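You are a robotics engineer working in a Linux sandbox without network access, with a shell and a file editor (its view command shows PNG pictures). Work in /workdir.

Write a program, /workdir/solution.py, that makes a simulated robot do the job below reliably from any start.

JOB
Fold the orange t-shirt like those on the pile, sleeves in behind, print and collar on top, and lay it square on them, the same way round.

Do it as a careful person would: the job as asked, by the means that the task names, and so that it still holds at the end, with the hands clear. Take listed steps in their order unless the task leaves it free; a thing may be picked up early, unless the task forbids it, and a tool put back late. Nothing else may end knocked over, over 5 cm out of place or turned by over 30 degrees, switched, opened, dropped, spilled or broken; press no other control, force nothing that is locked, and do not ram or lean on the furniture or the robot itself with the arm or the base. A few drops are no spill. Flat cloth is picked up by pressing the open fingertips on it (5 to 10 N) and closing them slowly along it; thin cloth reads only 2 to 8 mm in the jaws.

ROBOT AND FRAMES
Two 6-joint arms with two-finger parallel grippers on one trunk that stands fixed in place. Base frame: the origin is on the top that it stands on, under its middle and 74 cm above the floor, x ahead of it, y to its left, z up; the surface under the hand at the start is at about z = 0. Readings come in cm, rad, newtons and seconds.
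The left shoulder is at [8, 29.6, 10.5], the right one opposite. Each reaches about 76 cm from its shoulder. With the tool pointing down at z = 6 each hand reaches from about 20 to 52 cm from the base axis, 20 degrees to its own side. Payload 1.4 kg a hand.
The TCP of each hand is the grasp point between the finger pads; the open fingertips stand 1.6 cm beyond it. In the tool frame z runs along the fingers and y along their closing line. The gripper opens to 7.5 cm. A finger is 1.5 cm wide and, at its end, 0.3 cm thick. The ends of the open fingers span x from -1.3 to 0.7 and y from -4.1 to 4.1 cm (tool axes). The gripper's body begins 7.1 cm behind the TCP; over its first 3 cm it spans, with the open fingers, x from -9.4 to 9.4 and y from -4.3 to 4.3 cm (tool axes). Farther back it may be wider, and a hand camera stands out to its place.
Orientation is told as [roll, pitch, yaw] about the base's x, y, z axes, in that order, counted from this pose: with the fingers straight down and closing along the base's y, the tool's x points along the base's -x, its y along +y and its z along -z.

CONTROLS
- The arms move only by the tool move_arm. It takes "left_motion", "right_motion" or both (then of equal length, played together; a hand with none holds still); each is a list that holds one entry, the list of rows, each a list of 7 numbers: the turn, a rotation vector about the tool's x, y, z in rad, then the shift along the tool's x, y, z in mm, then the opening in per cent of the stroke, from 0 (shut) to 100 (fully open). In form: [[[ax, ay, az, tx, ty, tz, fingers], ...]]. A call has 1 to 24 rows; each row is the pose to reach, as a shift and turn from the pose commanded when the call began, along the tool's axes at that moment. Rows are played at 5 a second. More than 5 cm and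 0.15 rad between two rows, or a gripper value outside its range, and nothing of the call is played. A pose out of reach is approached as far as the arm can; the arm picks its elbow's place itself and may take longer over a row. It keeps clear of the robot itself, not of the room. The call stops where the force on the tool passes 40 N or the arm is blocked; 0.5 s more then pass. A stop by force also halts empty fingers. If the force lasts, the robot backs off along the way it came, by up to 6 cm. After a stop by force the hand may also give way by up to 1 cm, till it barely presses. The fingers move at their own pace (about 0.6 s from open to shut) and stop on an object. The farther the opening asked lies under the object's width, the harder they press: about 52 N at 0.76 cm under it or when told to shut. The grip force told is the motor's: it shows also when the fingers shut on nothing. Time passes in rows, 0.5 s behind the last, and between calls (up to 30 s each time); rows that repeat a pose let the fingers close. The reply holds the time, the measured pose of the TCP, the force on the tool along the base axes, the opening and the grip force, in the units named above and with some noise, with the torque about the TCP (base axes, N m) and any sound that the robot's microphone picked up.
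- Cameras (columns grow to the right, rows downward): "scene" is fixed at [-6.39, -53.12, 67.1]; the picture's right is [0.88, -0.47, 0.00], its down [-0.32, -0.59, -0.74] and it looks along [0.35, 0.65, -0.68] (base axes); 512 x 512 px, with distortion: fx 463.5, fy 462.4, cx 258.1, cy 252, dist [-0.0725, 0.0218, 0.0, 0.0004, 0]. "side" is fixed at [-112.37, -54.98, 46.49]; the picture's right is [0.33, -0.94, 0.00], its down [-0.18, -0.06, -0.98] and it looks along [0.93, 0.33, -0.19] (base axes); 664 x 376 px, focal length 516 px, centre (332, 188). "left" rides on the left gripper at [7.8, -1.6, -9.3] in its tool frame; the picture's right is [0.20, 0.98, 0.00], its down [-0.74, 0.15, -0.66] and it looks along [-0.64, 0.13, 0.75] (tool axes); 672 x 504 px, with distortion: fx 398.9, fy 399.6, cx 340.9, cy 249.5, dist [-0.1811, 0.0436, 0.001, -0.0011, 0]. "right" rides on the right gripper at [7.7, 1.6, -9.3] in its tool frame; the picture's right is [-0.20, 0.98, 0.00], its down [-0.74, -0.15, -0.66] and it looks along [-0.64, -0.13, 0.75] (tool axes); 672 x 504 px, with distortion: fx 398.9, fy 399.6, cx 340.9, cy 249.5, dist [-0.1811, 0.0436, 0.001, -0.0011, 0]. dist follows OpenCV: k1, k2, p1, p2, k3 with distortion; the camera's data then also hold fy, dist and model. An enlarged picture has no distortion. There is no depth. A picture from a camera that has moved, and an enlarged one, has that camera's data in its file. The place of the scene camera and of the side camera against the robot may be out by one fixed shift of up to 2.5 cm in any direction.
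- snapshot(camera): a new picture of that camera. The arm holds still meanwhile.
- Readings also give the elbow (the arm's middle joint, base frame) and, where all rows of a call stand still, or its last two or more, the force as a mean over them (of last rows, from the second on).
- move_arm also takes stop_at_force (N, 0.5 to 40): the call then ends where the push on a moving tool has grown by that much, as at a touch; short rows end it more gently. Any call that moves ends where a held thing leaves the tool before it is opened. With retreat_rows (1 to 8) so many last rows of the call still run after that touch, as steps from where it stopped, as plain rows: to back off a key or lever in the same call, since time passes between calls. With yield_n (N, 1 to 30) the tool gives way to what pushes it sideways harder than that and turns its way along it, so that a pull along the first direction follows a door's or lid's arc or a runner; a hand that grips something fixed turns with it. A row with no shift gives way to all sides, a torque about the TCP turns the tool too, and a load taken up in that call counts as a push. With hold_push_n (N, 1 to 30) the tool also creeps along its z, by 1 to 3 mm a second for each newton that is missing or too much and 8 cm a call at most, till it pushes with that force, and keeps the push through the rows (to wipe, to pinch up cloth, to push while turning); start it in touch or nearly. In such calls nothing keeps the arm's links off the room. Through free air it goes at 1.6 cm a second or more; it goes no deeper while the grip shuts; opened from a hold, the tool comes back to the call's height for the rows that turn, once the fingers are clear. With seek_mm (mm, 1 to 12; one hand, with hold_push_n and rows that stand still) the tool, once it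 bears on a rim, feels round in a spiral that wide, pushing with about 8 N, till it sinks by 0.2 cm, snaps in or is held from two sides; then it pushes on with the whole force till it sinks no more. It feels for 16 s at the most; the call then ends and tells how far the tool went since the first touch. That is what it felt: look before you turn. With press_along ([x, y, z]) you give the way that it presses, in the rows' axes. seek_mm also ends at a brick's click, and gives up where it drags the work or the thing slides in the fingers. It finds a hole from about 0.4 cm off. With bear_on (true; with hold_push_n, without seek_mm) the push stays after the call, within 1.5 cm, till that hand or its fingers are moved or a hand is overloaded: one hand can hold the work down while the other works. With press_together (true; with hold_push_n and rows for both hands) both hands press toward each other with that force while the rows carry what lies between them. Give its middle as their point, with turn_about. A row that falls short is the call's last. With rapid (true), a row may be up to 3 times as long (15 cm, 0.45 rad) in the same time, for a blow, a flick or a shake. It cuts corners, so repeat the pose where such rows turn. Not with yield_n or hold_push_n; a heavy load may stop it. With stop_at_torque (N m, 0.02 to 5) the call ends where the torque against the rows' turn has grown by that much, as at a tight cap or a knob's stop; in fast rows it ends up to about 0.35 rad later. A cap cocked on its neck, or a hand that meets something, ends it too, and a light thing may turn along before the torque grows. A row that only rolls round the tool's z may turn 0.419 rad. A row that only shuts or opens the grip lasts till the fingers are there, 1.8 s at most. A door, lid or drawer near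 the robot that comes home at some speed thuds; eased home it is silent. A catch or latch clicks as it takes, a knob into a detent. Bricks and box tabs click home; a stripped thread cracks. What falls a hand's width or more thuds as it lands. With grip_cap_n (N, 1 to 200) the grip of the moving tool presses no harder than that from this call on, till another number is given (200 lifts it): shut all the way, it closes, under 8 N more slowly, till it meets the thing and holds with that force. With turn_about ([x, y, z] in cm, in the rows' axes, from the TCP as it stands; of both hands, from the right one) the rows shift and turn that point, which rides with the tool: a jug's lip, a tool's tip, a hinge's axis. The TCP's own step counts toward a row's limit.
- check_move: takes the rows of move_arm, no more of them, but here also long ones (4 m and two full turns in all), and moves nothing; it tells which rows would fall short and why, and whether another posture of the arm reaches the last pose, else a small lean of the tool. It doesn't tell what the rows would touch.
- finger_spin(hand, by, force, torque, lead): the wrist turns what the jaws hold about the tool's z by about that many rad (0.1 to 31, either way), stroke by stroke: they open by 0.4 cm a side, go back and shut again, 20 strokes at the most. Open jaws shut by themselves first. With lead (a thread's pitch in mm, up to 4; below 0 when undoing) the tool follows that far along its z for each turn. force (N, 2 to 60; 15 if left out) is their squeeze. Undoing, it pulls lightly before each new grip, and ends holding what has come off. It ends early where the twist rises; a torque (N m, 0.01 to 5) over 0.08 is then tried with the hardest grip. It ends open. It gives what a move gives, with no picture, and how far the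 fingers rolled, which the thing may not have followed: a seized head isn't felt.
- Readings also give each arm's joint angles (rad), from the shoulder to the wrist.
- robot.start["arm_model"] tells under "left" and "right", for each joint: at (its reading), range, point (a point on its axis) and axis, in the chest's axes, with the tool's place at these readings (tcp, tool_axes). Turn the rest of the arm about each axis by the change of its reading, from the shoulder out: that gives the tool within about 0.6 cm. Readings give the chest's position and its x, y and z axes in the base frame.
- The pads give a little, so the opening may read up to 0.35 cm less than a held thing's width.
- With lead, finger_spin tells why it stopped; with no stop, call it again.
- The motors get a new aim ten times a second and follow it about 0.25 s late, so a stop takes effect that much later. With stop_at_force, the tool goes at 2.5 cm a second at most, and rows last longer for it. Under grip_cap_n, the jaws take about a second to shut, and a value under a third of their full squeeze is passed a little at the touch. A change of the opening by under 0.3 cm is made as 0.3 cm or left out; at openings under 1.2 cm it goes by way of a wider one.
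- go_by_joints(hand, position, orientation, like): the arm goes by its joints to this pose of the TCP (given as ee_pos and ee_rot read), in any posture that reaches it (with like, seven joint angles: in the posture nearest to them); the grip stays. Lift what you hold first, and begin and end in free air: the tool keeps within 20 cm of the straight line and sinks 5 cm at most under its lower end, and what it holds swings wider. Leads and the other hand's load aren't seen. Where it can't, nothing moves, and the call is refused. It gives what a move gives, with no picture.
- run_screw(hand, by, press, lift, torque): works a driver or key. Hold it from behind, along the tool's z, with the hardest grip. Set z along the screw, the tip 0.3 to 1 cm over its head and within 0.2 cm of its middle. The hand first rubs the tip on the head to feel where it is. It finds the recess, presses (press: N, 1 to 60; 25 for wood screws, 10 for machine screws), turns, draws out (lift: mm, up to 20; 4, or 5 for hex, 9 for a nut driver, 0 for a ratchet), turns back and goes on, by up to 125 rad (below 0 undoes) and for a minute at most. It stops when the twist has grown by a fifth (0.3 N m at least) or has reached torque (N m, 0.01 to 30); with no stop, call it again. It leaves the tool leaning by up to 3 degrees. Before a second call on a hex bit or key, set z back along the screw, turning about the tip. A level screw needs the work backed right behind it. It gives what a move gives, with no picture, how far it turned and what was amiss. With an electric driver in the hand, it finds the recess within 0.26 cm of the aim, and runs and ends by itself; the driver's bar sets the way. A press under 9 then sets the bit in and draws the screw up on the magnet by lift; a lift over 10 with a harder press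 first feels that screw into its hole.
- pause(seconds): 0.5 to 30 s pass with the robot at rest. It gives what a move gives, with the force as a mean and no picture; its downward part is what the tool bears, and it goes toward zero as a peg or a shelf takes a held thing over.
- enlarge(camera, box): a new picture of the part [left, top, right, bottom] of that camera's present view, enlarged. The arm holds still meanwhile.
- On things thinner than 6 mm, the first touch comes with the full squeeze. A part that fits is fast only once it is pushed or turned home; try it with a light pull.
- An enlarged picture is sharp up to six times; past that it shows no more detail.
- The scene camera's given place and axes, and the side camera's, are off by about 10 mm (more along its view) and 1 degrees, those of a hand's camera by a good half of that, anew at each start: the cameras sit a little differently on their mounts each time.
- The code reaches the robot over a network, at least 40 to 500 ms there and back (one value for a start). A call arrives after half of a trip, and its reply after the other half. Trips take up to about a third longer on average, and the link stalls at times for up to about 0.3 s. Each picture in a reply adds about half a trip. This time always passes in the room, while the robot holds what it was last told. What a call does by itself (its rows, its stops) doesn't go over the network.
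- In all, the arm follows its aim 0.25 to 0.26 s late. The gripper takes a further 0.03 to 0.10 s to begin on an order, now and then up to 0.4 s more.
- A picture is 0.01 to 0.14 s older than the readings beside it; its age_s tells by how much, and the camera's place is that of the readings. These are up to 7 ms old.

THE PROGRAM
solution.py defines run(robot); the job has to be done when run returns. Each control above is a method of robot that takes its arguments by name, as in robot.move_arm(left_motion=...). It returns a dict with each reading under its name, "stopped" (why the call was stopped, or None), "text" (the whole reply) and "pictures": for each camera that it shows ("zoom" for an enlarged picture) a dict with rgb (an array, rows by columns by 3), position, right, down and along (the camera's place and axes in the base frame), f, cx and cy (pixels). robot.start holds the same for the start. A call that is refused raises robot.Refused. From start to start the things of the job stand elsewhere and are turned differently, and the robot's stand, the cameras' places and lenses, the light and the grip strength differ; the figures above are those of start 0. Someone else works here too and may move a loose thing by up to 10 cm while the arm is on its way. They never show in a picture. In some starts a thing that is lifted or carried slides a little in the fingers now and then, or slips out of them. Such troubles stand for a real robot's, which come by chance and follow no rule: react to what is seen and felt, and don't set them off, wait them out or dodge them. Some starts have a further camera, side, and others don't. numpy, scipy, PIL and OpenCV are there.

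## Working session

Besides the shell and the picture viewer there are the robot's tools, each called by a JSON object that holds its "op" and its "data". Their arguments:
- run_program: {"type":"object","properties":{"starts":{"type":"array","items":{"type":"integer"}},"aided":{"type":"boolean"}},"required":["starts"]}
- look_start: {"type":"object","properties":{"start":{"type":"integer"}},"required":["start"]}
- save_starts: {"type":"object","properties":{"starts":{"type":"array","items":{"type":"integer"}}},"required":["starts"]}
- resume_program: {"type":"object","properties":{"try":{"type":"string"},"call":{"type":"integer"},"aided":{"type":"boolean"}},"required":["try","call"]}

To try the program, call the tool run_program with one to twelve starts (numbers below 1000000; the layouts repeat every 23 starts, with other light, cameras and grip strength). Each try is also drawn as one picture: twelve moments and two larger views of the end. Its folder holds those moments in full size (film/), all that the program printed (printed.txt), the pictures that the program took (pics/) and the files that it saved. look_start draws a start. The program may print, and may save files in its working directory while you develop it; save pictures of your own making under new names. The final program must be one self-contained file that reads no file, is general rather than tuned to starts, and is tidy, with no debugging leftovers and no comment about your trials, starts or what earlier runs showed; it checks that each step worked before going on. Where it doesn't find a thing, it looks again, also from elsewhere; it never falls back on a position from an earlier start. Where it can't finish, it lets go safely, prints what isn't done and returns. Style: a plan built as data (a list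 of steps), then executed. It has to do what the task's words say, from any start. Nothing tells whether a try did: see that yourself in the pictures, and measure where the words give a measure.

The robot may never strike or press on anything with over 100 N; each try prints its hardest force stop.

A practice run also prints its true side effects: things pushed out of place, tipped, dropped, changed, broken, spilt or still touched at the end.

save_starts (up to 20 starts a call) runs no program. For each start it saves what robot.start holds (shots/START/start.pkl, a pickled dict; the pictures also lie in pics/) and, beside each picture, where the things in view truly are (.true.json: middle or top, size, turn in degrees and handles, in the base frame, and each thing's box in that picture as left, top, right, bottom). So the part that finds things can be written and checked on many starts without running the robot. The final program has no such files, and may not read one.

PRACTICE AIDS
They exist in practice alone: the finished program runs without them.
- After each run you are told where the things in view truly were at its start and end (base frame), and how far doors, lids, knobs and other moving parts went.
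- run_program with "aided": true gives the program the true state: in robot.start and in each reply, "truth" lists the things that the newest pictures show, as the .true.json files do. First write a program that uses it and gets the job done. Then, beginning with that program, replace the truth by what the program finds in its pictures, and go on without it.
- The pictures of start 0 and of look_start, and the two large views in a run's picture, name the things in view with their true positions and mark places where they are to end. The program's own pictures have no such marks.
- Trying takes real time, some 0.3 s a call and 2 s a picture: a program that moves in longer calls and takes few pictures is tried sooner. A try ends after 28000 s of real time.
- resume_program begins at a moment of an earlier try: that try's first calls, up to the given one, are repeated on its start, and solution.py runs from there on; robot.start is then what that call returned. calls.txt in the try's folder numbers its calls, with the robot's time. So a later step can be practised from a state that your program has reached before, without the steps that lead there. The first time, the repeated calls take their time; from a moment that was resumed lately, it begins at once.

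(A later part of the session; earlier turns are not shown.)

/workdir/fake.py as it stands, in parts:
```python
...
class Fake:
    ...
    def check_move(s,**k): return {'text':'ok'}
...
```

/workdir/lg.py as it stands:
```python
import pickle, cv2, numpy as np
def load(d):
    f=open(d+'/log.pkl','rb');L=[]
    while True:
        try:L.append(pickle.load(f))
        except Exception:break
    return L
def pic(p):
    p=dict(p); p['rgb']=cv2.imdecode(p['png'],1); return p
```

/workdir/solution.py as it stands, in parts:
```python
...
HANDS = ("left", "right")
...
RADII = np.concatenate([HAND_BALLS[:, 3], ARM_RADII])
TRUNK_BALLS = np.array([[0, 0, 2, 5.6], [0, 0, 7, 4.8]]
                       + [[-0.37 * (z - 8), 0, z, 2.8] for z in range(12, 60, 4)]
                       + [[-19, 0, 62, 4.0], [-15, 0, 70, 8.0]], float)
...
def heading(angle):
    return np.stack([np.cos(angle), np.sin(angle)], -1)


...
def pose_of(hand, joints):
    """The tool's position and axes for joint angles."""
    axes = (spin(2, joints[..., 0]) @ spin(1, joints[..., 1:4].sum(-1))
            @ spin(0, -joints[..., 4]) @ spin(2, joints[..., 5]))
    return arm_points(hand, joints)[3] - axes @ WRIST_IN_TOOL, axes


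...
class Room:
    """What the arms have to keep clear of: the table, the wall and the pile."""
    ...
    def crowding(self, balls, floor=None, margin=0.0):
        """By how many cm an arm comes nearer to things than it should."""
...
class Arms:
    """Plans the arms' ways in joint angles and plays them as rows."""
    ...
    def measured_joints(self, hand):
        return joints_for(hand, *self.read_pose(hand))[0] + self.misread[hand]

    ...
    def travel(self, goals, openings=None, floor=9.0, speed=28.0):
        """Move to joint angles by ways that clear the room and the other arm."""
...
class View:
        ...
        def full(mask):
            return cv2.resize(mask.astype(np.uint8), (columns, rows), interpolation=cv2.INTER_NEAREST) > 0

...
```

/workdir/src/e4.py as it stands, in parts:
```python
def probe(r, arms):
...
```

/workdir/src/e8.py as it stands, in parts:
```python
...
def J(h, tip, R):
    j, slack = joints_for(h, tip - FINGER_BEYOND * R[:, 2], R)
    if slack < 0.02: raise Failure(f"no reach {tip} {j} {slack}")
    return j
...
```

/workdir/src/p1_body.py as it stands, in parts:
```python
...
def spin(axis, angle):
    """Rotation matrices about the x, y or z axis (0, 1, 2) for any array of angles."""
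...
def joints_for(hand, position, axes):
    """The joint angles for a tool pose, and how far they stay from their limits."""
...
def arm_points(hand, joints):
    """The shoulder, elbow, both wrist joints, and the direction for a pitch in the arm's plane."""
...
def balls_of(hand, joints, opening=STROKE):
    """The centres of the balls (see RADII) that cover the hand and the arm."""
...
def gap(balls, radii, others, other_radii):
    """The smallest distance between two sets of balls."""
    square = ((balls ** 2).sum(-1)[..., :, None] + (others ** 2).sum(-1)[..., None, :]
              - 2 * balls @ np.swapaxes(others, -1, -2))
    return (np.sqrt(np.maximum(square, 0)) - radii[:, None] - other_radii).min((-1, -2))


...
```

View /workdir/v/a.png

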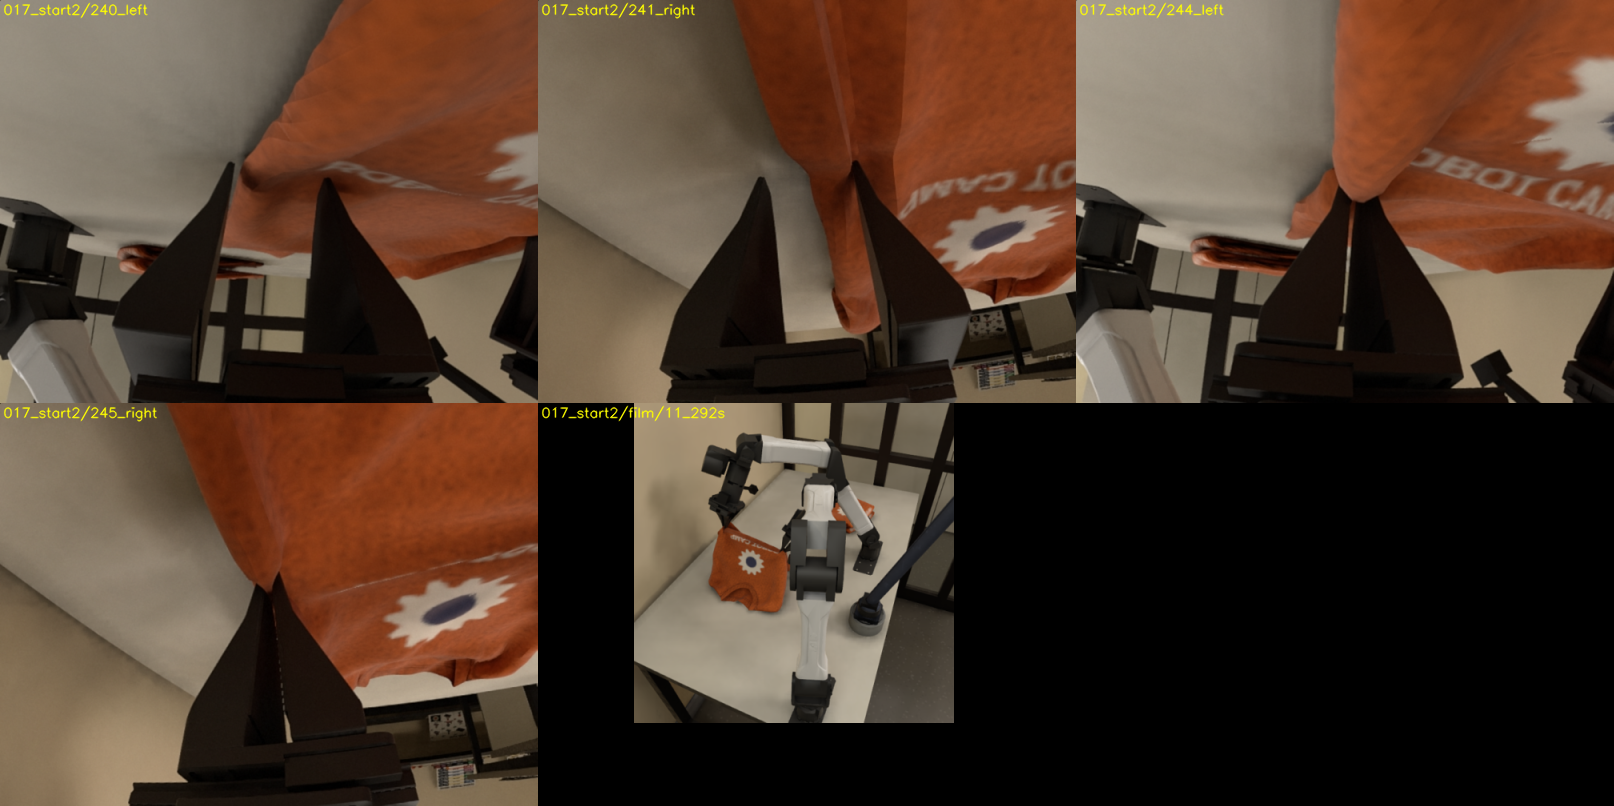

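View /workdir/runs/017_start2/film.png

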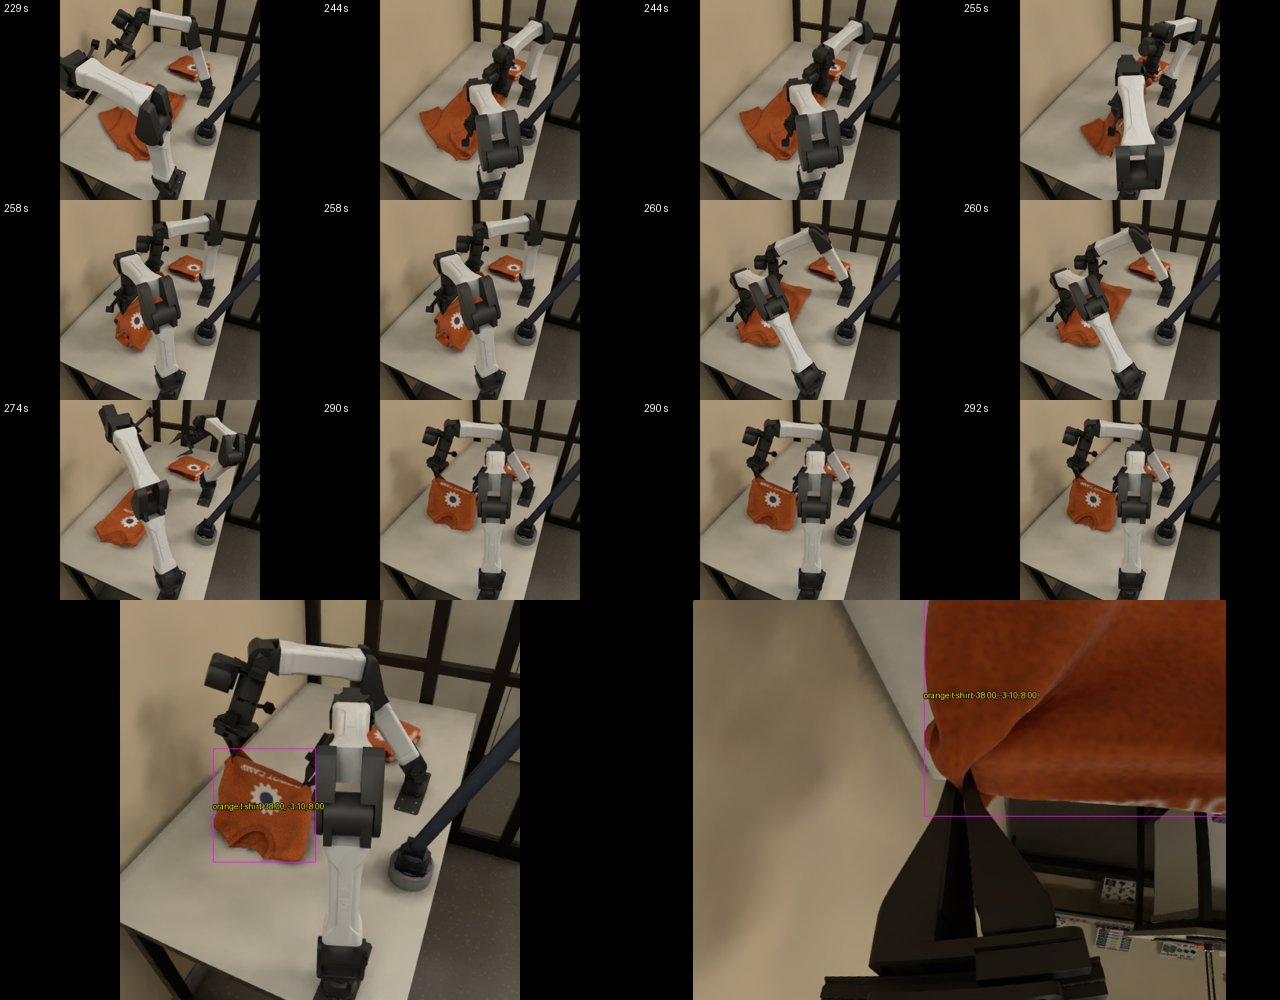

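```bash
cd /workdir; cat > t6.py <<'E'
import lg,pickle,glob,numpy as np,solution as S,sys
np.set_printoptions(precision=1,suppress=True,linewidth=200)
for d in sys.argv[1:]:
    try: L=lg.load(d)
    except Exception: continue
    for i,l in enumerate(L):
        t=l[2].get('text','')
        if 'meet' in t or 'itself' in t:
            r=l[2]; print(d,i,[x for x in t.split('\n') if 'meet' in x])
            prev=[q[2] for q in L[:i] if 't' in q[2]][-1]; J={}
            for h in S.HANDS:
                p,R=prev['state']['command'][h] if 'state' in prev else (np.array(prev[h+'_ee_pos']),S.Rotation.from_euler('xyz',prev[h+'_ee_rot']).as_matrix()@S.TOOL_DOWN)
                rows=np.array([[0]*7]+l[1].get(h+'_motion',[[]])[0],float)
                J[h]=S.joints_for(h,p+rows[:,3:6]@R.T/10,R@S.Rotation.from_rotvec(rows[:,:3]).as_matrix())[0]
            B={h:S.balls_of(h,J[h],r[h+'_width']) for h in S.HANDS}
            print(' same',S.gap(B['left'],S.RADII,B['right'],S.RADII))
            print(' L vs R0',S.gap(B['left'],S.RADII,B['right'][0],S.RADII))
            print(' R vs L0',S.gap(B['left'][0],S.RADII,B['right'],S.RADII))
E
python3 t6.py runs/00[789]_* runs/01*
```

```text
runs/007_start186 65 ["left hand out of reach, approached as far as the arm can: row 12 (row 12: the arm would meet the robot's body; short by 1.0 cm and 0.017 rad)"]
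 same [27.5 17.2 10.   4.4  4.8  4.2  4.4  3.7  4.6  4.9  3.7  7.2 13. ]
 L vs R0 [27.5 23.2 19.3 17.4 16.8 17.2 17.8 18.  17.7 19.  20.8 21.8 25. ]
 R vs L0 [27.5 21.5 18.8 21.2 23.7 22.9 23.8 25.5 25.9 25.6 27.4 31.3 36.4]
runs/007_start2 37 ['left hand out of reach, approached as far as the arm can: row 8 (row 8: the arm would meet the other arm; short by 1.5 cm and 0.07 rad)']
 same [2.3 4.7 5.6 5.7 6.3 6.3 4.9 3.7 2.4 3.1 1.9 1.8 2. ]
 L vs R0 [2.3 4.7 5.6 5.7 6.3 6.3 4.9 3.7 2.4 3.1 1.9 1.8 2. ]
 R vs L0 [2.3]
runs/007_start255 75 ["right hand out of reach, approached as far as the arm can: row 4 (row 4: the arm would meet the robot's body; short by 1.4 cm and 0.157 rad)"]
 same [7.5 8.4 9.  8.8 7.9]
 L vs R0 [7.5 6.9 6.3 6.1 6.1]
 R vs L0 [ 7.5  9.  10.2 10.8 10.5]
runs/007_start71 36 ['left hand out of reach, approached as far as the arm can: row 8 (row 8: the arm would meet the other arm; short by 1.5 cm and 0.07 rad)']
 same [1.8 4.4 5.2 5.7 6.3 5.8 4.9 4.  2.9 3.8 2.2 1.2 1. ]
 L vs R0 [1.8 4.4 5.2 5.7 6.3 5.8 4.9 4.  2.9 3.8 2.2 1.2 1. ]
 R vs L0 [1.8]
runs/008_start1 95 ['left hand out of reach, approached as far as the arm can: row 3 (row 3: the arm would meet the other arm; short by 1.7 cm and 0.105 rad)']
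 same [11.6  8.8  5.5  2.2]
 L vs R0 [11.6  8.8  5.5  2.2]
 R vs L0 [11.6]
runs/009_start71 143 ['left hand out of reach, approached as far as the arm can: row 10 (row 10: the arm would meet the other arm; short by 2.3 cm and 0.052 rad)']
 same [22.7 19.6 18.1 17.9 18.7 19.5 18.4 14.8 10.7  5.7  2.  -0.1  1.5]
 L vs R0 [22.7 19.6 18.1 17.9 18.7 19.5 18.4 14.8 10.7  5.7  2.  -0.1  1.5]
 R vs L0 [22.7]
runs/009_start71 155 ['left hand out of reach, approached as far as the arm can: row 12 (row 12: the arm would meet the other arm; short by 4.1 cm and 0.052 rad)']
 same [22.9 19.5 18.1 18.3 19.4 20.8 20.6 17.7 13.4  9.4  6.1  1.9  0.2  1.4]
 L vs R0 [22.9 19.5 18.1 18.3 19.4 20.8 20.6 17.7 13.4  9.4  6.1  1.9  0.2  1.4]
 R vs L0 [22.9]
runs/009_start96 140 ['left hand out of reach, approached as far as the arm can: row 9 (row 9: the arm would meet the other arm; short by 1.2 cm and 0.192 rad)']
 same [ 8.   3.7  0.6 -1.1 -0.2  0.9  0.  -0.7 -1.2 -0.4  0.9]
 L vs R0 [8.  7.6 7.3 6.6 6.5 5.4 3.1 1.4 1.  1.6 2.7]
 R vs L0 [ 8.   4.5  1.4 -0.2  1.   1.3  1.6  2.1  4.1  4.3  5.9]
runs/009_start96 151 ['left hand out of reach, approached as far as the arm can: row 8 (row 8: the arm would meet the other arm; short by 0.8 cm and 0.122 rad)']
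 same [ 7.2  5.6  4.3  2.5  1.   0.6  0.5  1.  -0.6 -1.   0.1]
 L vs R0 [7.2 6.9 6.9 6.8 6.3 4.  2.1 0.8 0.7 1.4 3. ]
 R vs L0 [ 7.2  5.6  3.6  1.3 -0.6  0.6  1.8  1.5  4.4  4.8  6. ]
runs/010_start2 12 ['left hand out of reach, approached as far as the arm can: row 10 (row 10: the arm would meet the other arm; short by 3.9 cm and 0.157 rad)']
 same [10.5  7.7  4.9  4.4  5.5  4.7  4.6  3.   1.4  1.   1.   1.1  1.1]
 L vs R0 [10.5  7.8  6.1  5.8  4.9  2.4  0.  -1.5 -0.7  2.   1.7  3.3  6.2]
 R vs L0 [10.5 10.4  8.4  7.3  7.3  8.2  9.7 11.7 12.4 11.4 11.  11.2 11.6]
runs/017_start2 47 ['left hand out of reach, approached as far as the arm can: row 9 (row 9: the arm would meet the other arm; short by 1.6 cm and 0.017 rad)']
 same [6.3 6.  5.5 5.1 3.6 2.6 2.4 2.6 3.3 3.7 3.9 4.5 5.8 6.8 7.2]
 L vs R0 [6.3 5.4 4.6 3.8 2.3 1.4 1.4 1.4 1.7 1.7 2.  1.9 2.3 3.4 4.7]
 R vs L0 [ 6.3  6.8  7.4  7.4  6.9  6.5  6.1  6.   6.2  6.8  7.7  8.5  9.4 10.6 11.8]
```

```bash
cd /workdir; cat > src/e9.py <<'E'
import pickle, os, re, time
def run(robot):
    START = int(re.findall(r"start(\d+)", os.getcwd() + "start0")[0])
    room = Room(); room.walls = [(heading(np.radians(a)), o) for a, o in ((0, 60), (90, 75), (-90, 75))]; arms = Arms(robot, room); rng = np.random.default_rng(START); out = []
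    lo, hi = np.array([-1.9, -0.8, 0.5, -1.0, -1.3, -1.95]), np.array([1.9, 1.3, 2.7, 1.45, 1.3, 1.95]); t0 = time.time()
    def tg(b): return gap(b[..., :-3, :], RADII[:-3], TRUNK_BALLS[:, :3], TRUNK_BALLS[:, 3])
    def sg(b): return gap(b[..., :13, :], RADII[:13], b[..., -5:, :], RADII[-5:])
    while time.time() - t0 < 330:
        J = {h: rng.uniform(lo, hi, (3000, 6)) for h in HANDS}; B = {h: balls_of(h, J[h]) for h in HANDS}
        g = gap(B["left"], RADII, B["right"], RADII)
        ok = (g > 8) & (g < 16)
        for h in HANDS: ok &= (room.crowding(B[h], 10.0, 4.0) == 0) & (pose_of(h, J[h])[1][:, 2, 2] < -0.1) & (pose_of(h, J[h])[0][:, 2] < 45)
        if not ok.any(): continue
        i = ok.argmax(); op = {h: rng.choice([0.5, 4.0, 7.5]) for h in HANDS}
        try: arms.travel({h: J[h][i] for h in HANDS}, op, 12.0)
        except Failure: continue
        for k in range(30):
            kind = rng.choice(["arm", "both", "trunk", "self"], p=[0.55, 0.2, 0.17, 0.08]); h = HANDS[rng.integers(2)]; hs = HANDS if kind == "both" else [h]
            sh = np.linspace(0, 1, 40)[:, None]
            W = {q: arms.joints[q] + sh * ((np.clip(arms.joints[q] + rng.normal(size=(40, 6)) * [0.5, 0.5, 0.5, 0.7, 0.7, 1.0], lo - [0.5, 0, 0, 0, 0, 0], hi + [0.5, 0, 0, 0, 0, 0]) - arms.joints[q])[:, None] * (q in hs)) for q in HANDS}
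            B = {q: balls_of(q, W[q], op[q]) for q in HANDS}
            G = {"arm": gap(B["left"], RADII, B["right"], RADII), "trunk": np.minimum(tg(B["left"]), tg(B["right"])), "self": np.minimum(sg(B["left"]), sg(B["right"]))}
            g = G.pop("arm" if kind == "both" else kind); rest = np.minimum(*G.values())
            end = (g < -3).argmax(1); good = [n for n in range(40) if end[n] > 0 and rest[n, :end[n]].min() > 4]
            if not good: continue
            n = good[0]; first = max((g[n] < 8).argmax(), 0.2 * end[n]); pl = np.r_[np.linspace(0, first, 5)[1:], np.linspace(first, end[n], 21)[1:]] / 39
            rows = {q: W[q][n, 0] + pl[:, None] * (W[q][n, -1] - W[q][n, 0]) for q in HANDS}; M = {}
            for q in hs:
                p, R = pose_of(q, rows[q]); o, F = arms.command[q]
                M[q + "_motion"] = [np.c_[Rotation.from_matrix(F.T @ R).as_rotvec(), 10 * (p - o) @ F, np.full(24, op[q] / 0.075).clip(0, 100)].tolist()]
            try: text = robot.check_move(**M)["text"]
            except robot.Refused as e: text = "refused " + str(e)
            out.append(dict(kind=str(kind), hands=hs, rows=rows, op=op, text=text, cmd={q: joints_for(q, *arms.command[q])[0] for q in HANDS}, now={q: arms.measured_joints(q) for q in HANDS}))
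        pickle.dump(out, open("probe.pkl", "wb"))
    print(len(out))
E
cat src/p[12]*.py src/e9.py > solution.py; cd /tmp/dry; sed 's/< 330/< 6/' /workdir/solution.py > sol2.py; PYTHONPATH=/workdir python3 -c "
import fake,sol2; sol2.run(fake.Fake(2))"
```

```text
Traceback (most recent call last):
  File "<string>", line 2, in <module>
    import fake,sol2; sol2.run(fake.Fake(2))
    ^^^^^^^^^^^^^^^^
  File "/workdir/fake.py", line 4, in <module>
    import solution as S
  File "/workdir/solution.py", line 4, in <module>
    import cv2
ModuleNotFoundError: No module named 'cv2'
```

{"op": "run_program", "data": {"starts": [2,25,48,71,94,117,140,163], "aided": true}}

```text
start 2: the program ran to its end; ended at 0 s after 0 calls; force stops 0; side effects: none; picture: runs/018_start2/film.png
truly, at the start (base frame, cm): orange t-shirt middle [19.9, -1.0, 2.6], its own corners (two of the hem, then the upper outer ends) [[15.3, 0.6, 0.2], [20.7, -2.3, 2.7], [10.2, 7.0, 0.2], [17.8, -9.5, 0.1]], the middle of its top edge [27.0, 9.5, 0.3], 20% lying open; folded orange t-shirt middle [23.3, -51.9, 3.1], turned -107.0 degrees; folded orange t-shirt middle [23.2, -51.6, 1.0], turned -109.0 degrees
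truly, at the end (base frame, cm): orange t-shirt middle [19.9, -1.0, 2.6], its own corners (two of the hem, then the upper outer ends) [[15.3, 0.6, 0.2], [20.7, -2.3, 2.7], [10.2, 7.0, 0.2], [17.8, -9.5, 0.1]], the middle of its top edge [27.0, 9.5, 0.3], 20% lying open; folded orange t-shirt middle [23.3, -51.9, 3.1], turned -107.0 degrees; folded orange t-shirt middle [23.2, -51.6, 1.0], turned -109.0 degrees
0

start 25: the program ran to its end; ended at 0 s after 0 calls; force stops 0; side effects: none; picture: runs/018_start25/film.png
truly, at the start (base frame, cm): orange t-shirt middle [19.9, -1.0, 2.6], its own corners (two of the hem, then the upper outer ends) [[15.3, 0.6, 0.2], [20.7, -2.3, 2.7], [10.2, 7.0, 0.2], [17.8, -9.5, 0.1]], the middle of its top edge [27.0, 9.5, 0.3], 20% lying open; folded orange t-shirt middle [23.3, -51.9, 3.1], turned -107.0 degrees; folded orange t-shirt middle [23.2, -51.6, 1.0], turned -109.0 degrees
truly, at the end (base frame, cm): orange t-shirt middle [19.9, -1.0, 2.6], its own corners (two of the hem, then the upper outer ends) [[15.3, 0.6, 0.2], [20.7, -2.3, 2.7], [10.2, 7.0, 0.2], [17.8, -9.5, 0.1]], the middle of its top edge [27.0, 9.5, 0.3], 20% lying open; folded orange t-shirt middle [23.3, -51.9, 3.1], turned -107.0 degrees; folded orange t-shirt middle [23.2, -51.6, 1.0], turned -109.0 degrees
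0

start 48: the program ran to its end; ended at 0 s after 0 calls; force stops 0; side effects: none; picture: runs/018_start48/film.png
truly, at the start (base frame, cm): orange t-shirt middle [19.9, -1.0, 2.6], its own corners (two of the hem, then the upper outer ends) [[15.3, 0.6, 0.2], [20.7, -2.3, 2.7], [10.2, 7.0, 0.2], [17.8, -9.5, 0.1]], the middle of its top edge [27.0, 9.5, 0.3], 20% lying open; folded orange t-shirt middle [23.3, -51.9, 3.1], turned -107.0 degrees; folded orange t-shirt middle [23.2, -51.6, 1.0], turned -109.0 degrees
truly, at the end (base frame, cm): orange t-shirt middle [19.9, -1.0, 2.6], its own corners (two of the hem, then the upper outer ends) [[15.3, 0.6, 0.2], [20.7, -2.3, 2.7], [10.2, 7.0, 0.2], [17.8, -9.5, 0.1]], the middle of its top edge [27.0, 9.5, 0.3], 20% lying open; folded orange t-shirt middle [23.3, -51.9, 3.1], turned -107.0 degrees; folded orange t-shirt middle [23.2, -51.6, 1.0], turned -109.0 degrees
0

start 71: the program ran to its end; ended at 0 s after 0 calls; force stops 0; side effects: none; picture: runs/018_start71/film.png
truly, at the start (base frame, cm): orange t-shirt middle [19.9, -1.0, 2.6], its own corners (two of the hem, then the upper outer ends) [[15.3, 0.6, 0.2], [20.7, -2.3, 2.7], [10.2, 7.0, 0.2], [17.8, -9.5, 0.1]], the middle of its top edge [27.0, 9.5, 0.3], 20% lying open; folded orange t-shirt middle [23.3, -51.9, 3.1], turned -107.0 degrees; folded orange t-shirt middle [23.2, -51.6, 1.0], turned -109.0 degrees
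truly, at the end (base frame, cm): orange t-shirt middle [19.9, -1.0, 2.6], its own corners (two of the hem, then the upper outer ends) [[15.3, 0.6, 0.2], [20.7, -2.3, 2.7], [10.2, 7.0, 0.2], [17.8, -9.5, 0.1]], the middle of its top edge [27.0, 9.5, 0.3], 20% lying open; folded orange t-shirt middle [23.3, -51.9, 3.1], turned -107.0 degrees; folded orange t-shirt middle [23.2, -51.6, 1.0], turned -109.0 degrees
0

start 94: the program ran to its end; ended at 0 s after 0 calls; force stops 0; side effects: none; picture: runs/018_start94/film.png
truly, at the start (base frame, cm): orange t-shirt middle [19.9, -1.0, 2.6], its own corners (two of the hem, then the upper outer ends) [[15.3, 0.6, 0.2], [20.7, -2.3, 2.7], [10.2, 7.0, 0.2], [17.8, -9.5, 0.1]], the middle of its top edge [27.0, 9.5, 0.3], 20% lying open; folded orange t-shirt middle [23.3, -51.9, 3.1], turned -107.0 degrees; folded orange t-shirt middle [23.2, -51.6, 1.0], turned -109.0 degrees
truly, at the end (base frame, cm): orange t-shirt middle [19.9, -1.0, 2.6], its own corners (two of the hem, then the upper outer ends) [[15.3, 0.6, 0.2], [20.7, -2.3, 2.7], [10.2, 7.0, 0.2], [17.8, -9.5, 0.1]], the middle of its top edge [27.0, 9.5, 0.3], 20% lying open; folded orange t-shirt middle [23.3, -51.9, 3.1], turned -107.0 degrees; folded orange t-shirt middle [23.2, -51.6, 1.0], turned -109.0 degrees
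0

start 117: the program ran to its end; ended at 0 s after 0 calls; force stops 0; side effects: none; picture: runs/018_start117/film.png
truly, at the start (base frame, cm): orange t-shirt middle [19.9, -1.0, 2.6], its own corners (two of the hem, then the upper outer ends) [[15.3, 0.6, 0.2], [20.7, -2.3, 2.7], [10.2, 7.0, 0.2], [17.8, -9.5, 0.1]], the middle of its top edge [27.0, 9.5, 0.3], 20% lying open; folded orange t-shirt middle [23.3, -51.9, 3.1], turned -107.0 degrees; folded orange t-shirt middle [23.2, -51.6, 1.0], turned -109.0 degrees
truly, at the end (base frame, cm): orange t-shirt middle [19.9, -1.0, 2.6], its own corners (two of the hem, then the upper outer ends) [[15.3, 0.6, 0.2], [20.7, -2.3, 2.7], [10.2, 7.0, 0.2], [17.8, -9.5, 0.1]], the middle of its top edge [27.0, 9.5, 0.3], 20% lying open; folded orange t-shirt middle [23.3, -51.9, 3.1], turned -107.0 degrees; folded orange t-shirt middle [23.2, -51.6, 1.0], turned -109.0 degrees
0

start 140: the program ran to its end; ended at 0 s after 0 calls; force stops 0; side effects: none; picture: runs/018_start140/film.png
truly, at the start (base frame, cm): orange t-shirt middle [19.9, -1.0, 2.6], its own corners (two of the hem, then the upper outer ends) [[15.3, 0.6, 0.2], [20.7, -2.3, 2.7], [10.2, 7.0, 0.2], [17.8, -9.5, 0.1]], the middle of its top edge [27.0, 9.5, 0.3], 20% lying open; folded orange t-shirt middle [23.3, -51.9, 3.1], turned -107.0 degrees; folded orange t-shirt middle [23.2, -51.6, 1.0], turned -109.0 degrees
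truly, at the end (base frame, cm): orange t-shirt middle [19.9, -1.0, 2.6], its own corners (two of the hem, then the upper outer ends) [[15.3, 0.6, 0.2], [20.7, -2.3, 2.7], [10.2, 7.0, 0.2], [17.8, -9.5, 0.1]], the middle of its top edge [27.0, 9.5, 0.3], 20% lying open; folded orange t-shirt middle [23.3, -51.9, 3.1], turned -107.0 degrees; folded orange t-shirt middle [23.2, -51.6, 1.0], turned -109.0 degrees
0

start 163: the program ran to its end; ended at 0 s after 0 calls; force stops 0; side effects: none; picture: runs/018_start163/film.png
truly, at the start (base frame, cm): orange t-shirt middle [19.9, -1.0, 2.6], its own corners (two of the hem, then the upper outer ends) [[15.3, 0.6, 0.2], [20.7, -2.3, 2.7], [10.2, 7.0, 0.2], [17.8, -9.5, 0.1]], the middle of its top edge [27.0, 9.5, 0.3], 20% lying open; folded orange t-shirt middle [23.3, -51.9, 3.1], turned -107.0 degrees; folded orange t-shirt middle [23.2, -51.6, 1.0], turned -109.0 degrees
truly, at the end (base frame, cm): orange t-shirt middle [19.9, -1.0, 2.6], its own corners (two of the hem, then the upper outer ends) [[15.3, 0.6, 0.2], [20.7, -2.3, 2.7], [10.2, 7.0, 0.2], [17.8, -9.5, 0.1]], the middle of its top edge [27.0, 9.5, 0.3], 20% lying open; folded orange t-shirt middle [23.3, -51.9, 3.1], turned -107.0 degrees; folded orange t-shirt middle [23.2, -51.6, 1.0], turned -109.0 degrees
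0
```

```bash
cd /workdir; rm -rf runs/018_*; sed -i 's/10.0, 4.0) == 0/10.0, 3.0) == 0/' src/e9.py; cat src/p[12]*.py src/e9.py > solution.py; cd /tmp/dry; sed 's/< 330/< 8/' /workdir/solution.py > sol2.py; python3 -c "
import sys; sys.path.append('/workdir')
import fake,sol2; sol2.run(fake.Fake(2))"
```

```text
140
```

{"op": "run_program", "data": {"starts": [2,25,48,71,94,117], "aided": true}}

```text
start 2: the program ran to its end; ended at 330 s after 614 calls; force stops 0; side effects: none; picture: runs/019_start2/film.png
truly, at the start (base frame, cm): orange t-shirt middle [19.9, -1.0, 2.6], its own corners (two of the hem, then the upper outer ends) [[15.3, 0.6, 0.2], [20.7, -2.3, 2.7], [10.2, 7.0, 0.2], [17.8, -9.5, 0.1]], the middle of its top edge [27.0, 9.5, 0.3], 20% lying open; folded orange t-shirt middle [23.3, -51.9, 3.1], turned -107.0 degrees; folded orange t-shirt middle [23.2, -51.6, 1.0], turned -109.0 degrees
truly, at the end (base frame, cm): orange t-shirt middle [19.9, -1.0, 2.6], its own corners (two of the hem, then the upper outer ends) [[15.3, 0.6, 0.2], [20.7, -2.3, 2.7], [10.2, 7.0, 0.2], [17.8, -9.5, 0.1]], the middle of its top edge [27.0, 9.5, 0.3], 20% lying open
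571

start 25: the program ran to its end; ended at 384 s after 536 calls; force stops 0; side effects: none; picture: runs/019_start25/film.png
truly, at the start (base frame, cm): orange t-shirt middle [19.9, -1.0, 2.6], its own corners (two of the hem, then the upper outer ends) [[15.3, 0.6, 0.2], [20.7, -2.3, 2.7], [10.2, 7.0, 0.2], [17.8, -9.5, 0.1]], the middle of its top edge [27.0, 9.5, 0.3], 20% lying open; folded orange t-shirt middle [23.3, -51.9, 3.1], turned -107.0 degrees; folded orange t-shirt middle [23.2, -51.6, 1.0], turned -109.0 degrees
truly, at the end (base frame, cm): orange t-shirt middle [19.9, -1.0, 2.6], its own corners (two of the hem, then the upper outer ends) [[15.3, 0.6, 0.2], [20.7, -2.3, 2.7], [10.2, 7.0, 0.2], [17.8, -9.5, 0.1]], the middle of its top edge [27.0, 9.5, 0.3], 20% lying open
502

start 48: the program ran to its end; ended at 271 s after 608 calls; force stops 0; side effects: none; picture: runs/019_start48/film.png
truly, at the start (base frame, cm): orange t-shirt middle [19.9, -1.0, 2.6], its own corners (two of the hem, then the upper outer ends) [[15.3, 0.6, 0.2], [20.7, -2.3, 2.7], [10.2, 7.0, 0.2], [17.8, -9.5, 0.1]], the middle of its top edge [27.0, 9.5, 0.3], 20% lying open; folded orange t-shirt middle [23.3, -51.9, 3.1], turned -107.0 degrees; folded orange t-shirt middle [23.2, -51.6, 1.0], turned -109.0 degrees
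truly, at the end (base frame, cm): orange t-shirt middle [19.9, -1.0, 2.6], its own corners (two of the hem, then the upper outer ends) [[15.3, 0.6, 0.2], [20.7, -2.3, 2.7], [10.2, 7.0, 0.2], [17.8, -9.5, 0.1]], the middle of its top edge [27.0, 9.5, 0.3], 20% lying open; folded orange t-shirt middle [23.3, -51.9, 3.1], turned -107.0 degrees; folded orange t-shirt middle [23.2, -51.6, 1.0], turned -109.0 degrees
569

start 71: the program ran to its end; ended at 297 s after 520 calls; force stops 0; side effects: none; picture: runs/019_start71/film.png
truly, at the start (base frame, cm): orange t-shirt middle [19.9, -1.0, 2.6], its own corners (two of the hem, then the upper outer ends) [[15.3, 0.6, 0.2], [20.7, -2.3, 2.7], [10.2, 7.0, 0.2], [17.8, -9.5, 0.1]], the middle of its top edge [27.0, 9.5, 0.3], 20% lying open; folded orange t-shirt middle [23.3, -51.9, 3.1], turned -107.0 degrees; folded orange t-shirt middle [23.2, -51.6, 1.0], turned -109.0 degrees
truly, at the end (base frame, cm): orange t-shirt middle [19.9, -1.0, 2.6], its own corners (two of the hem, then the upper outer ends) [[15.3, 0.6, 0.2], [20.7, -2.3, 2.7], [10.2, 7.0, 0.2], [17.8, -9.5, 0.1]], the middle of its top edge [27.0, 9.5, 0.3], 20% lying open; folded orange t-shirt middle [23.3, -51.9, 3.1], turned -107.0 degrees; folded orange t-shirt middle [23.2, -51.6, 1.0], turned -109.0 degrees
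484

start 94: the program ran to its end; ended at 282 s after 671 calls; force stops 0; side effects: none; picture: runs/019_start94/film.png
truly, at the start (base frame, cm): orange t-shirt middle [19.9, -1.0, 2.6], its own corners (two of the hem, then the upper outer ends) [[15.3, 0.6, 0.2], [20.7, -2.3, 2.7], [10.2, 7.0, 0.2], [17.8, -9.5, 0.1]], the middle of its top edge [27.0, 9.5, 0.3], 20% lying open; folded orange t-shirt middle [23.3, -51.9, 3.1], turned -107.0 degrees; folded orange t-shirt middle [23.2, -51.6, 1.0], turned -109.0 degrees
truly, at the end (base frame, cm): orange t-shirt middle [19.9, -1.0, 2.6], its own corners (two of the hem, then the upper outer ends) [[15.3, 0.6, 0.2], [20.7, -2.3, 2.7], [10.2, 7.0, 0.2], [17.8, -9.5, 0.1]], the middle of its top edge [27.0, 9.5, 0.3], 20% lying open
630

start 117: the program ran to its end; ended at 280 s after 661 calls; force stops 0; side effects: none; picture: runs/019_start117/film.png
truly, at the start (base frame, cm): orange t-shirt middle [19.9, -1.0, 2.6], its own corners (two of the hem, then the upper outer ends) [[15.3, 0.6, 0.2], [20.7, -2.3, 2.7], [10.2, 7.0, 0.2], [17.8, -9.5, 0.1]], the middle of its top edge [27.0, 9.5, 0.3], 20% lying open; folded orange t-shirt middle [23.3, -51.9, 3.1], turned -107.0 degrees; folded orange t-shirt middle [23.2, -51.6, 1.0], turned -109.0 degrees
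truly, at the end (base frame, cm): orange t-shirt middle [19.9, -1.0, 2.6], its own corners (two of the hem, then the upper outer ends) [[15.3, 0.6, 0.2], [20.7, -2.3, 2.7], [10.2, 7.0, 0.2], [17.8, -9.5, 0.1]], the middle of its top edge [27.0, 9.5, 0.3], 20% lying open; folded orange t-shirt middle [23.3, -51.9, 3.1], turned -107.0 degrees; folded orange t-shirt middle [23.2, -51.6, 1.0], turned -109.0 degrees
617
```

```bash
cd /workdir; python3 - <<'E'
import pickle,glob,collections
D=sum((pickle.load(open(f,'rb')) for f in glob.glob('runs/*/probe.pkl')),[])
print(len(D),collections.Counter(d['kind'] for d in D))
for k in ('arm','both','trunk','self'):
    for d in [d for d in D if d['kind']==k][:2]: print(k,d['text'][:500],'\n')
E
```

```text
Traceback (most recent call last):
  File "<stdin>", line 3, in <module>
    self.update(iterable, **kwds)
    ~~~~~~~~~~~^^^^^^^^^^^^^^^^^^
    _count_elements(self, iterable)
    ~~~~~~~~~~~~~~~^^^^^^^^^^^^^^^^
  File "<stdin>", line 3, in <genexpr>
TypeError: tuple indices must be integers or slices, not str
```

```bash
cd /workdir; cat > t7.py <<'E'
import pickle,glob,collections,re,numpy as np,solution as S
np.set_printoptions(precision=1,suppress=True,linewidth=200)
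D=sum((pickle.load(open(f,'rb')) for f in glob.glob('runs/019*/probe.pkl')),[])
for d in D:
    m=sorted((int(r),w) for r,w in re.findall(r'row (\d+): ([^;)]*)',d['text']))
    d['row'],d['why']=(m[0][0]-1,m[0][1]) if m else (24,'ok')
if __name__=='__main__':
    print(len(D),collections.Counter((d['kind'],d['why'][:40]) for d in D).most_common(16))
    for k in ('arm','both'):
        for d in [d for d in D if d['kind']==k][:1]: print(k,d['text'][:600],'\n')
E
python3 t7.py
```

```text
3373 [(('arm', 'the arm would meet the other arm'), 1375), (('both', 'the arm would meet the other arm'), 567), (('trunk', "the arm would meet the robot's body"), 403), (('both', 'ok'), 395), (('arm', 'ok'), 394), (('self', "the arm would meet the robot's body"), 164), (('self', 'ok'), 36), (('trunk', 'ok'), 19), (('arm', "the arm would meet the robot's body"), 10), (('both', "the arm would meet the robot's body"), 6), (('arm', "the arm can't take that pose from this p"), 1), (('arm', 'joint 1 at its end (1 is at the shoulder'), 1), (('arm', 'joint 6 at its end (1 is at the shoulder'), 1), (('trunk', "the arm can't take that pose from this p"), 1)]
arm right hand would fall short: row 20, 21, 22, 23, 24 (row 20: the arm would meet the other arm; short by 0.4 cm and 0.017 rad; no clear posture reaches the last pose from here; it does with the tool turned by [-0.035, 0.279, 0.436] rad about the base axes) 

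both right hand would fall short: row 17, 18 (row 17: the arm would meet the other arm; short by 0.7 cm and 0.035 rad; another posture of the arm reaches the last pose) 
```

```bash
cd /workdir; cat > t8.py <<'E'
from t7 import *
from scipy import optimize
A=[d for d in D if d['kind']=='arm' and 'other arm' in d['why'] and d['row']>4]
J={h:np.array([d['rows'][h][d['row']-1] if h in d['hands'] else d['cmd'][h] for d in A]) for h in S.HANDS}
B={h:S.balls_of(h,J[h],4.) for h in S.HANDS}
G=np.linalg.norm(B['left'][:,:,None]-B['right'][:,None],axis=-1)-S.RADII[:,None]-S.RADII
g=G.min((1,2)); print(len(A),np.percentile(g,[0,1,5,25,50,75,95,99,100]))
def frames(h,j):
    sh,el,kn,wr,al=S.arm_points(h,j); Y=S.spin(2,j[:,0]); p=np.cumsum(j[:,1:4],1); P,R=S.pose_of(h,j)
    return [(sh,Y@S.spin(1,p[:,0])),(el,Y@S.spin(1,p[:,1]-S.FOREARM_BEND)),(kn,Y@S.spin(1,p[:,2])),(P,R)]
def seg(a,b,c,d):
    u,v,w=b-a,d-c,a-c; dot=lambda x,y:(x*y).sum(-1); A_,B_,C_,D_,E_=dot(u,u)+1e-9,dot(u,v),dot(v,v)+1e-9,dot(u,w),dot(v,w)
    s=np.clip((B_*E_-C_*D_)/(A_*C_-B_*B_+1e-9),0,1); t=np.clip((B_*s+E_)/C_,0,1); s=np.clip((B_*t-D_)/A_,0,1)
    return np.linalg.norm(w+s[...,None]*u-t[...,None]*v,axis=-1)
F={h:frames(h,J[h]) for h in S.HANDS}
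def ends(F,links,X): return [np.stack([F[l][0]+F[l][1]@x[k:k+3] for l,x in zip(links,X)],1) for k in (0,3)]
def gaps(F,links,X):
    (a,b),(c,d)=(ends(F[h],links,X) for h in S.HANDS)
    return seg(a[:,:,None],b[:,:,None],c[:,None],d[:,None])-X[:,6,None]-X[:,6]
def fit(links,X0):
    X0=np.array(X0,float); X=X0
    for fs in (2,.5):
        r=optimize.least_squares(lambda x:np.r_[gaps(F,links,x.reshape(-1,7)).min((1,2)),0.05*(x-X0.ravel())],X.ravel(),loss='soft_l1',f_scale=fs,max_nfev=25); X=r.x.reshape(-1,7)
    G=gaps(F,links,X); g=G.min((1,2)); print(np.c_[links,X,np.bincount(np.r_[G.min(1).argmin(1),G.min(2).argmin(1)],minlength=len(X))],np.percentile(g,[0,1,5,25,50,75,95,99,100]))
    return X,g
if __name__=='__main__':
    X,g=fit([0,1,2,3,3,3],[[0,0,0,0,0,26,5],[0,0,0,0,0,25,5],[0,0,0,0,0,7,5],[-4.4,0,-16,-4.4,0,-9,5],[-8,0,-8,8,0,-10,4],[-3,0,-7,0,0,0,3]])
E
time python3 t8.py
```

```text
1375 [-4.2 -3.  -2.4 -0.9  0.2  1.2  2.8  4.2  5. ]
[[  0.    0.3   0.9  -6.7  -1.   -0.5  27.8   4.4 314. ]
 [  1.   -3.4  -0.    1.5   1.1   0.1  22.6   6.2 648. ]
 [  2.    1.7  -1.8   1.7  -6.6   0.3   7.2   3.8 502. ]
 [  3.   -4.8   0.6 -17.4  -4.2  -1.  -16.3   3.5  63. ]
 [  3.   -8.3  -3.7  -6.9   9.    0.4 -11.5   1.6 526. ]
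 [  3.   -7.3   3.1  -6.8   0.4  -0.6  -0.3   2.  697. ]] [-4.8 -3.5 -2.4 -0.8  0.   0.9  2.4  3.7  4.4]
real	0m20.363s
user	0m24.386s
sys	0m0.112s
```

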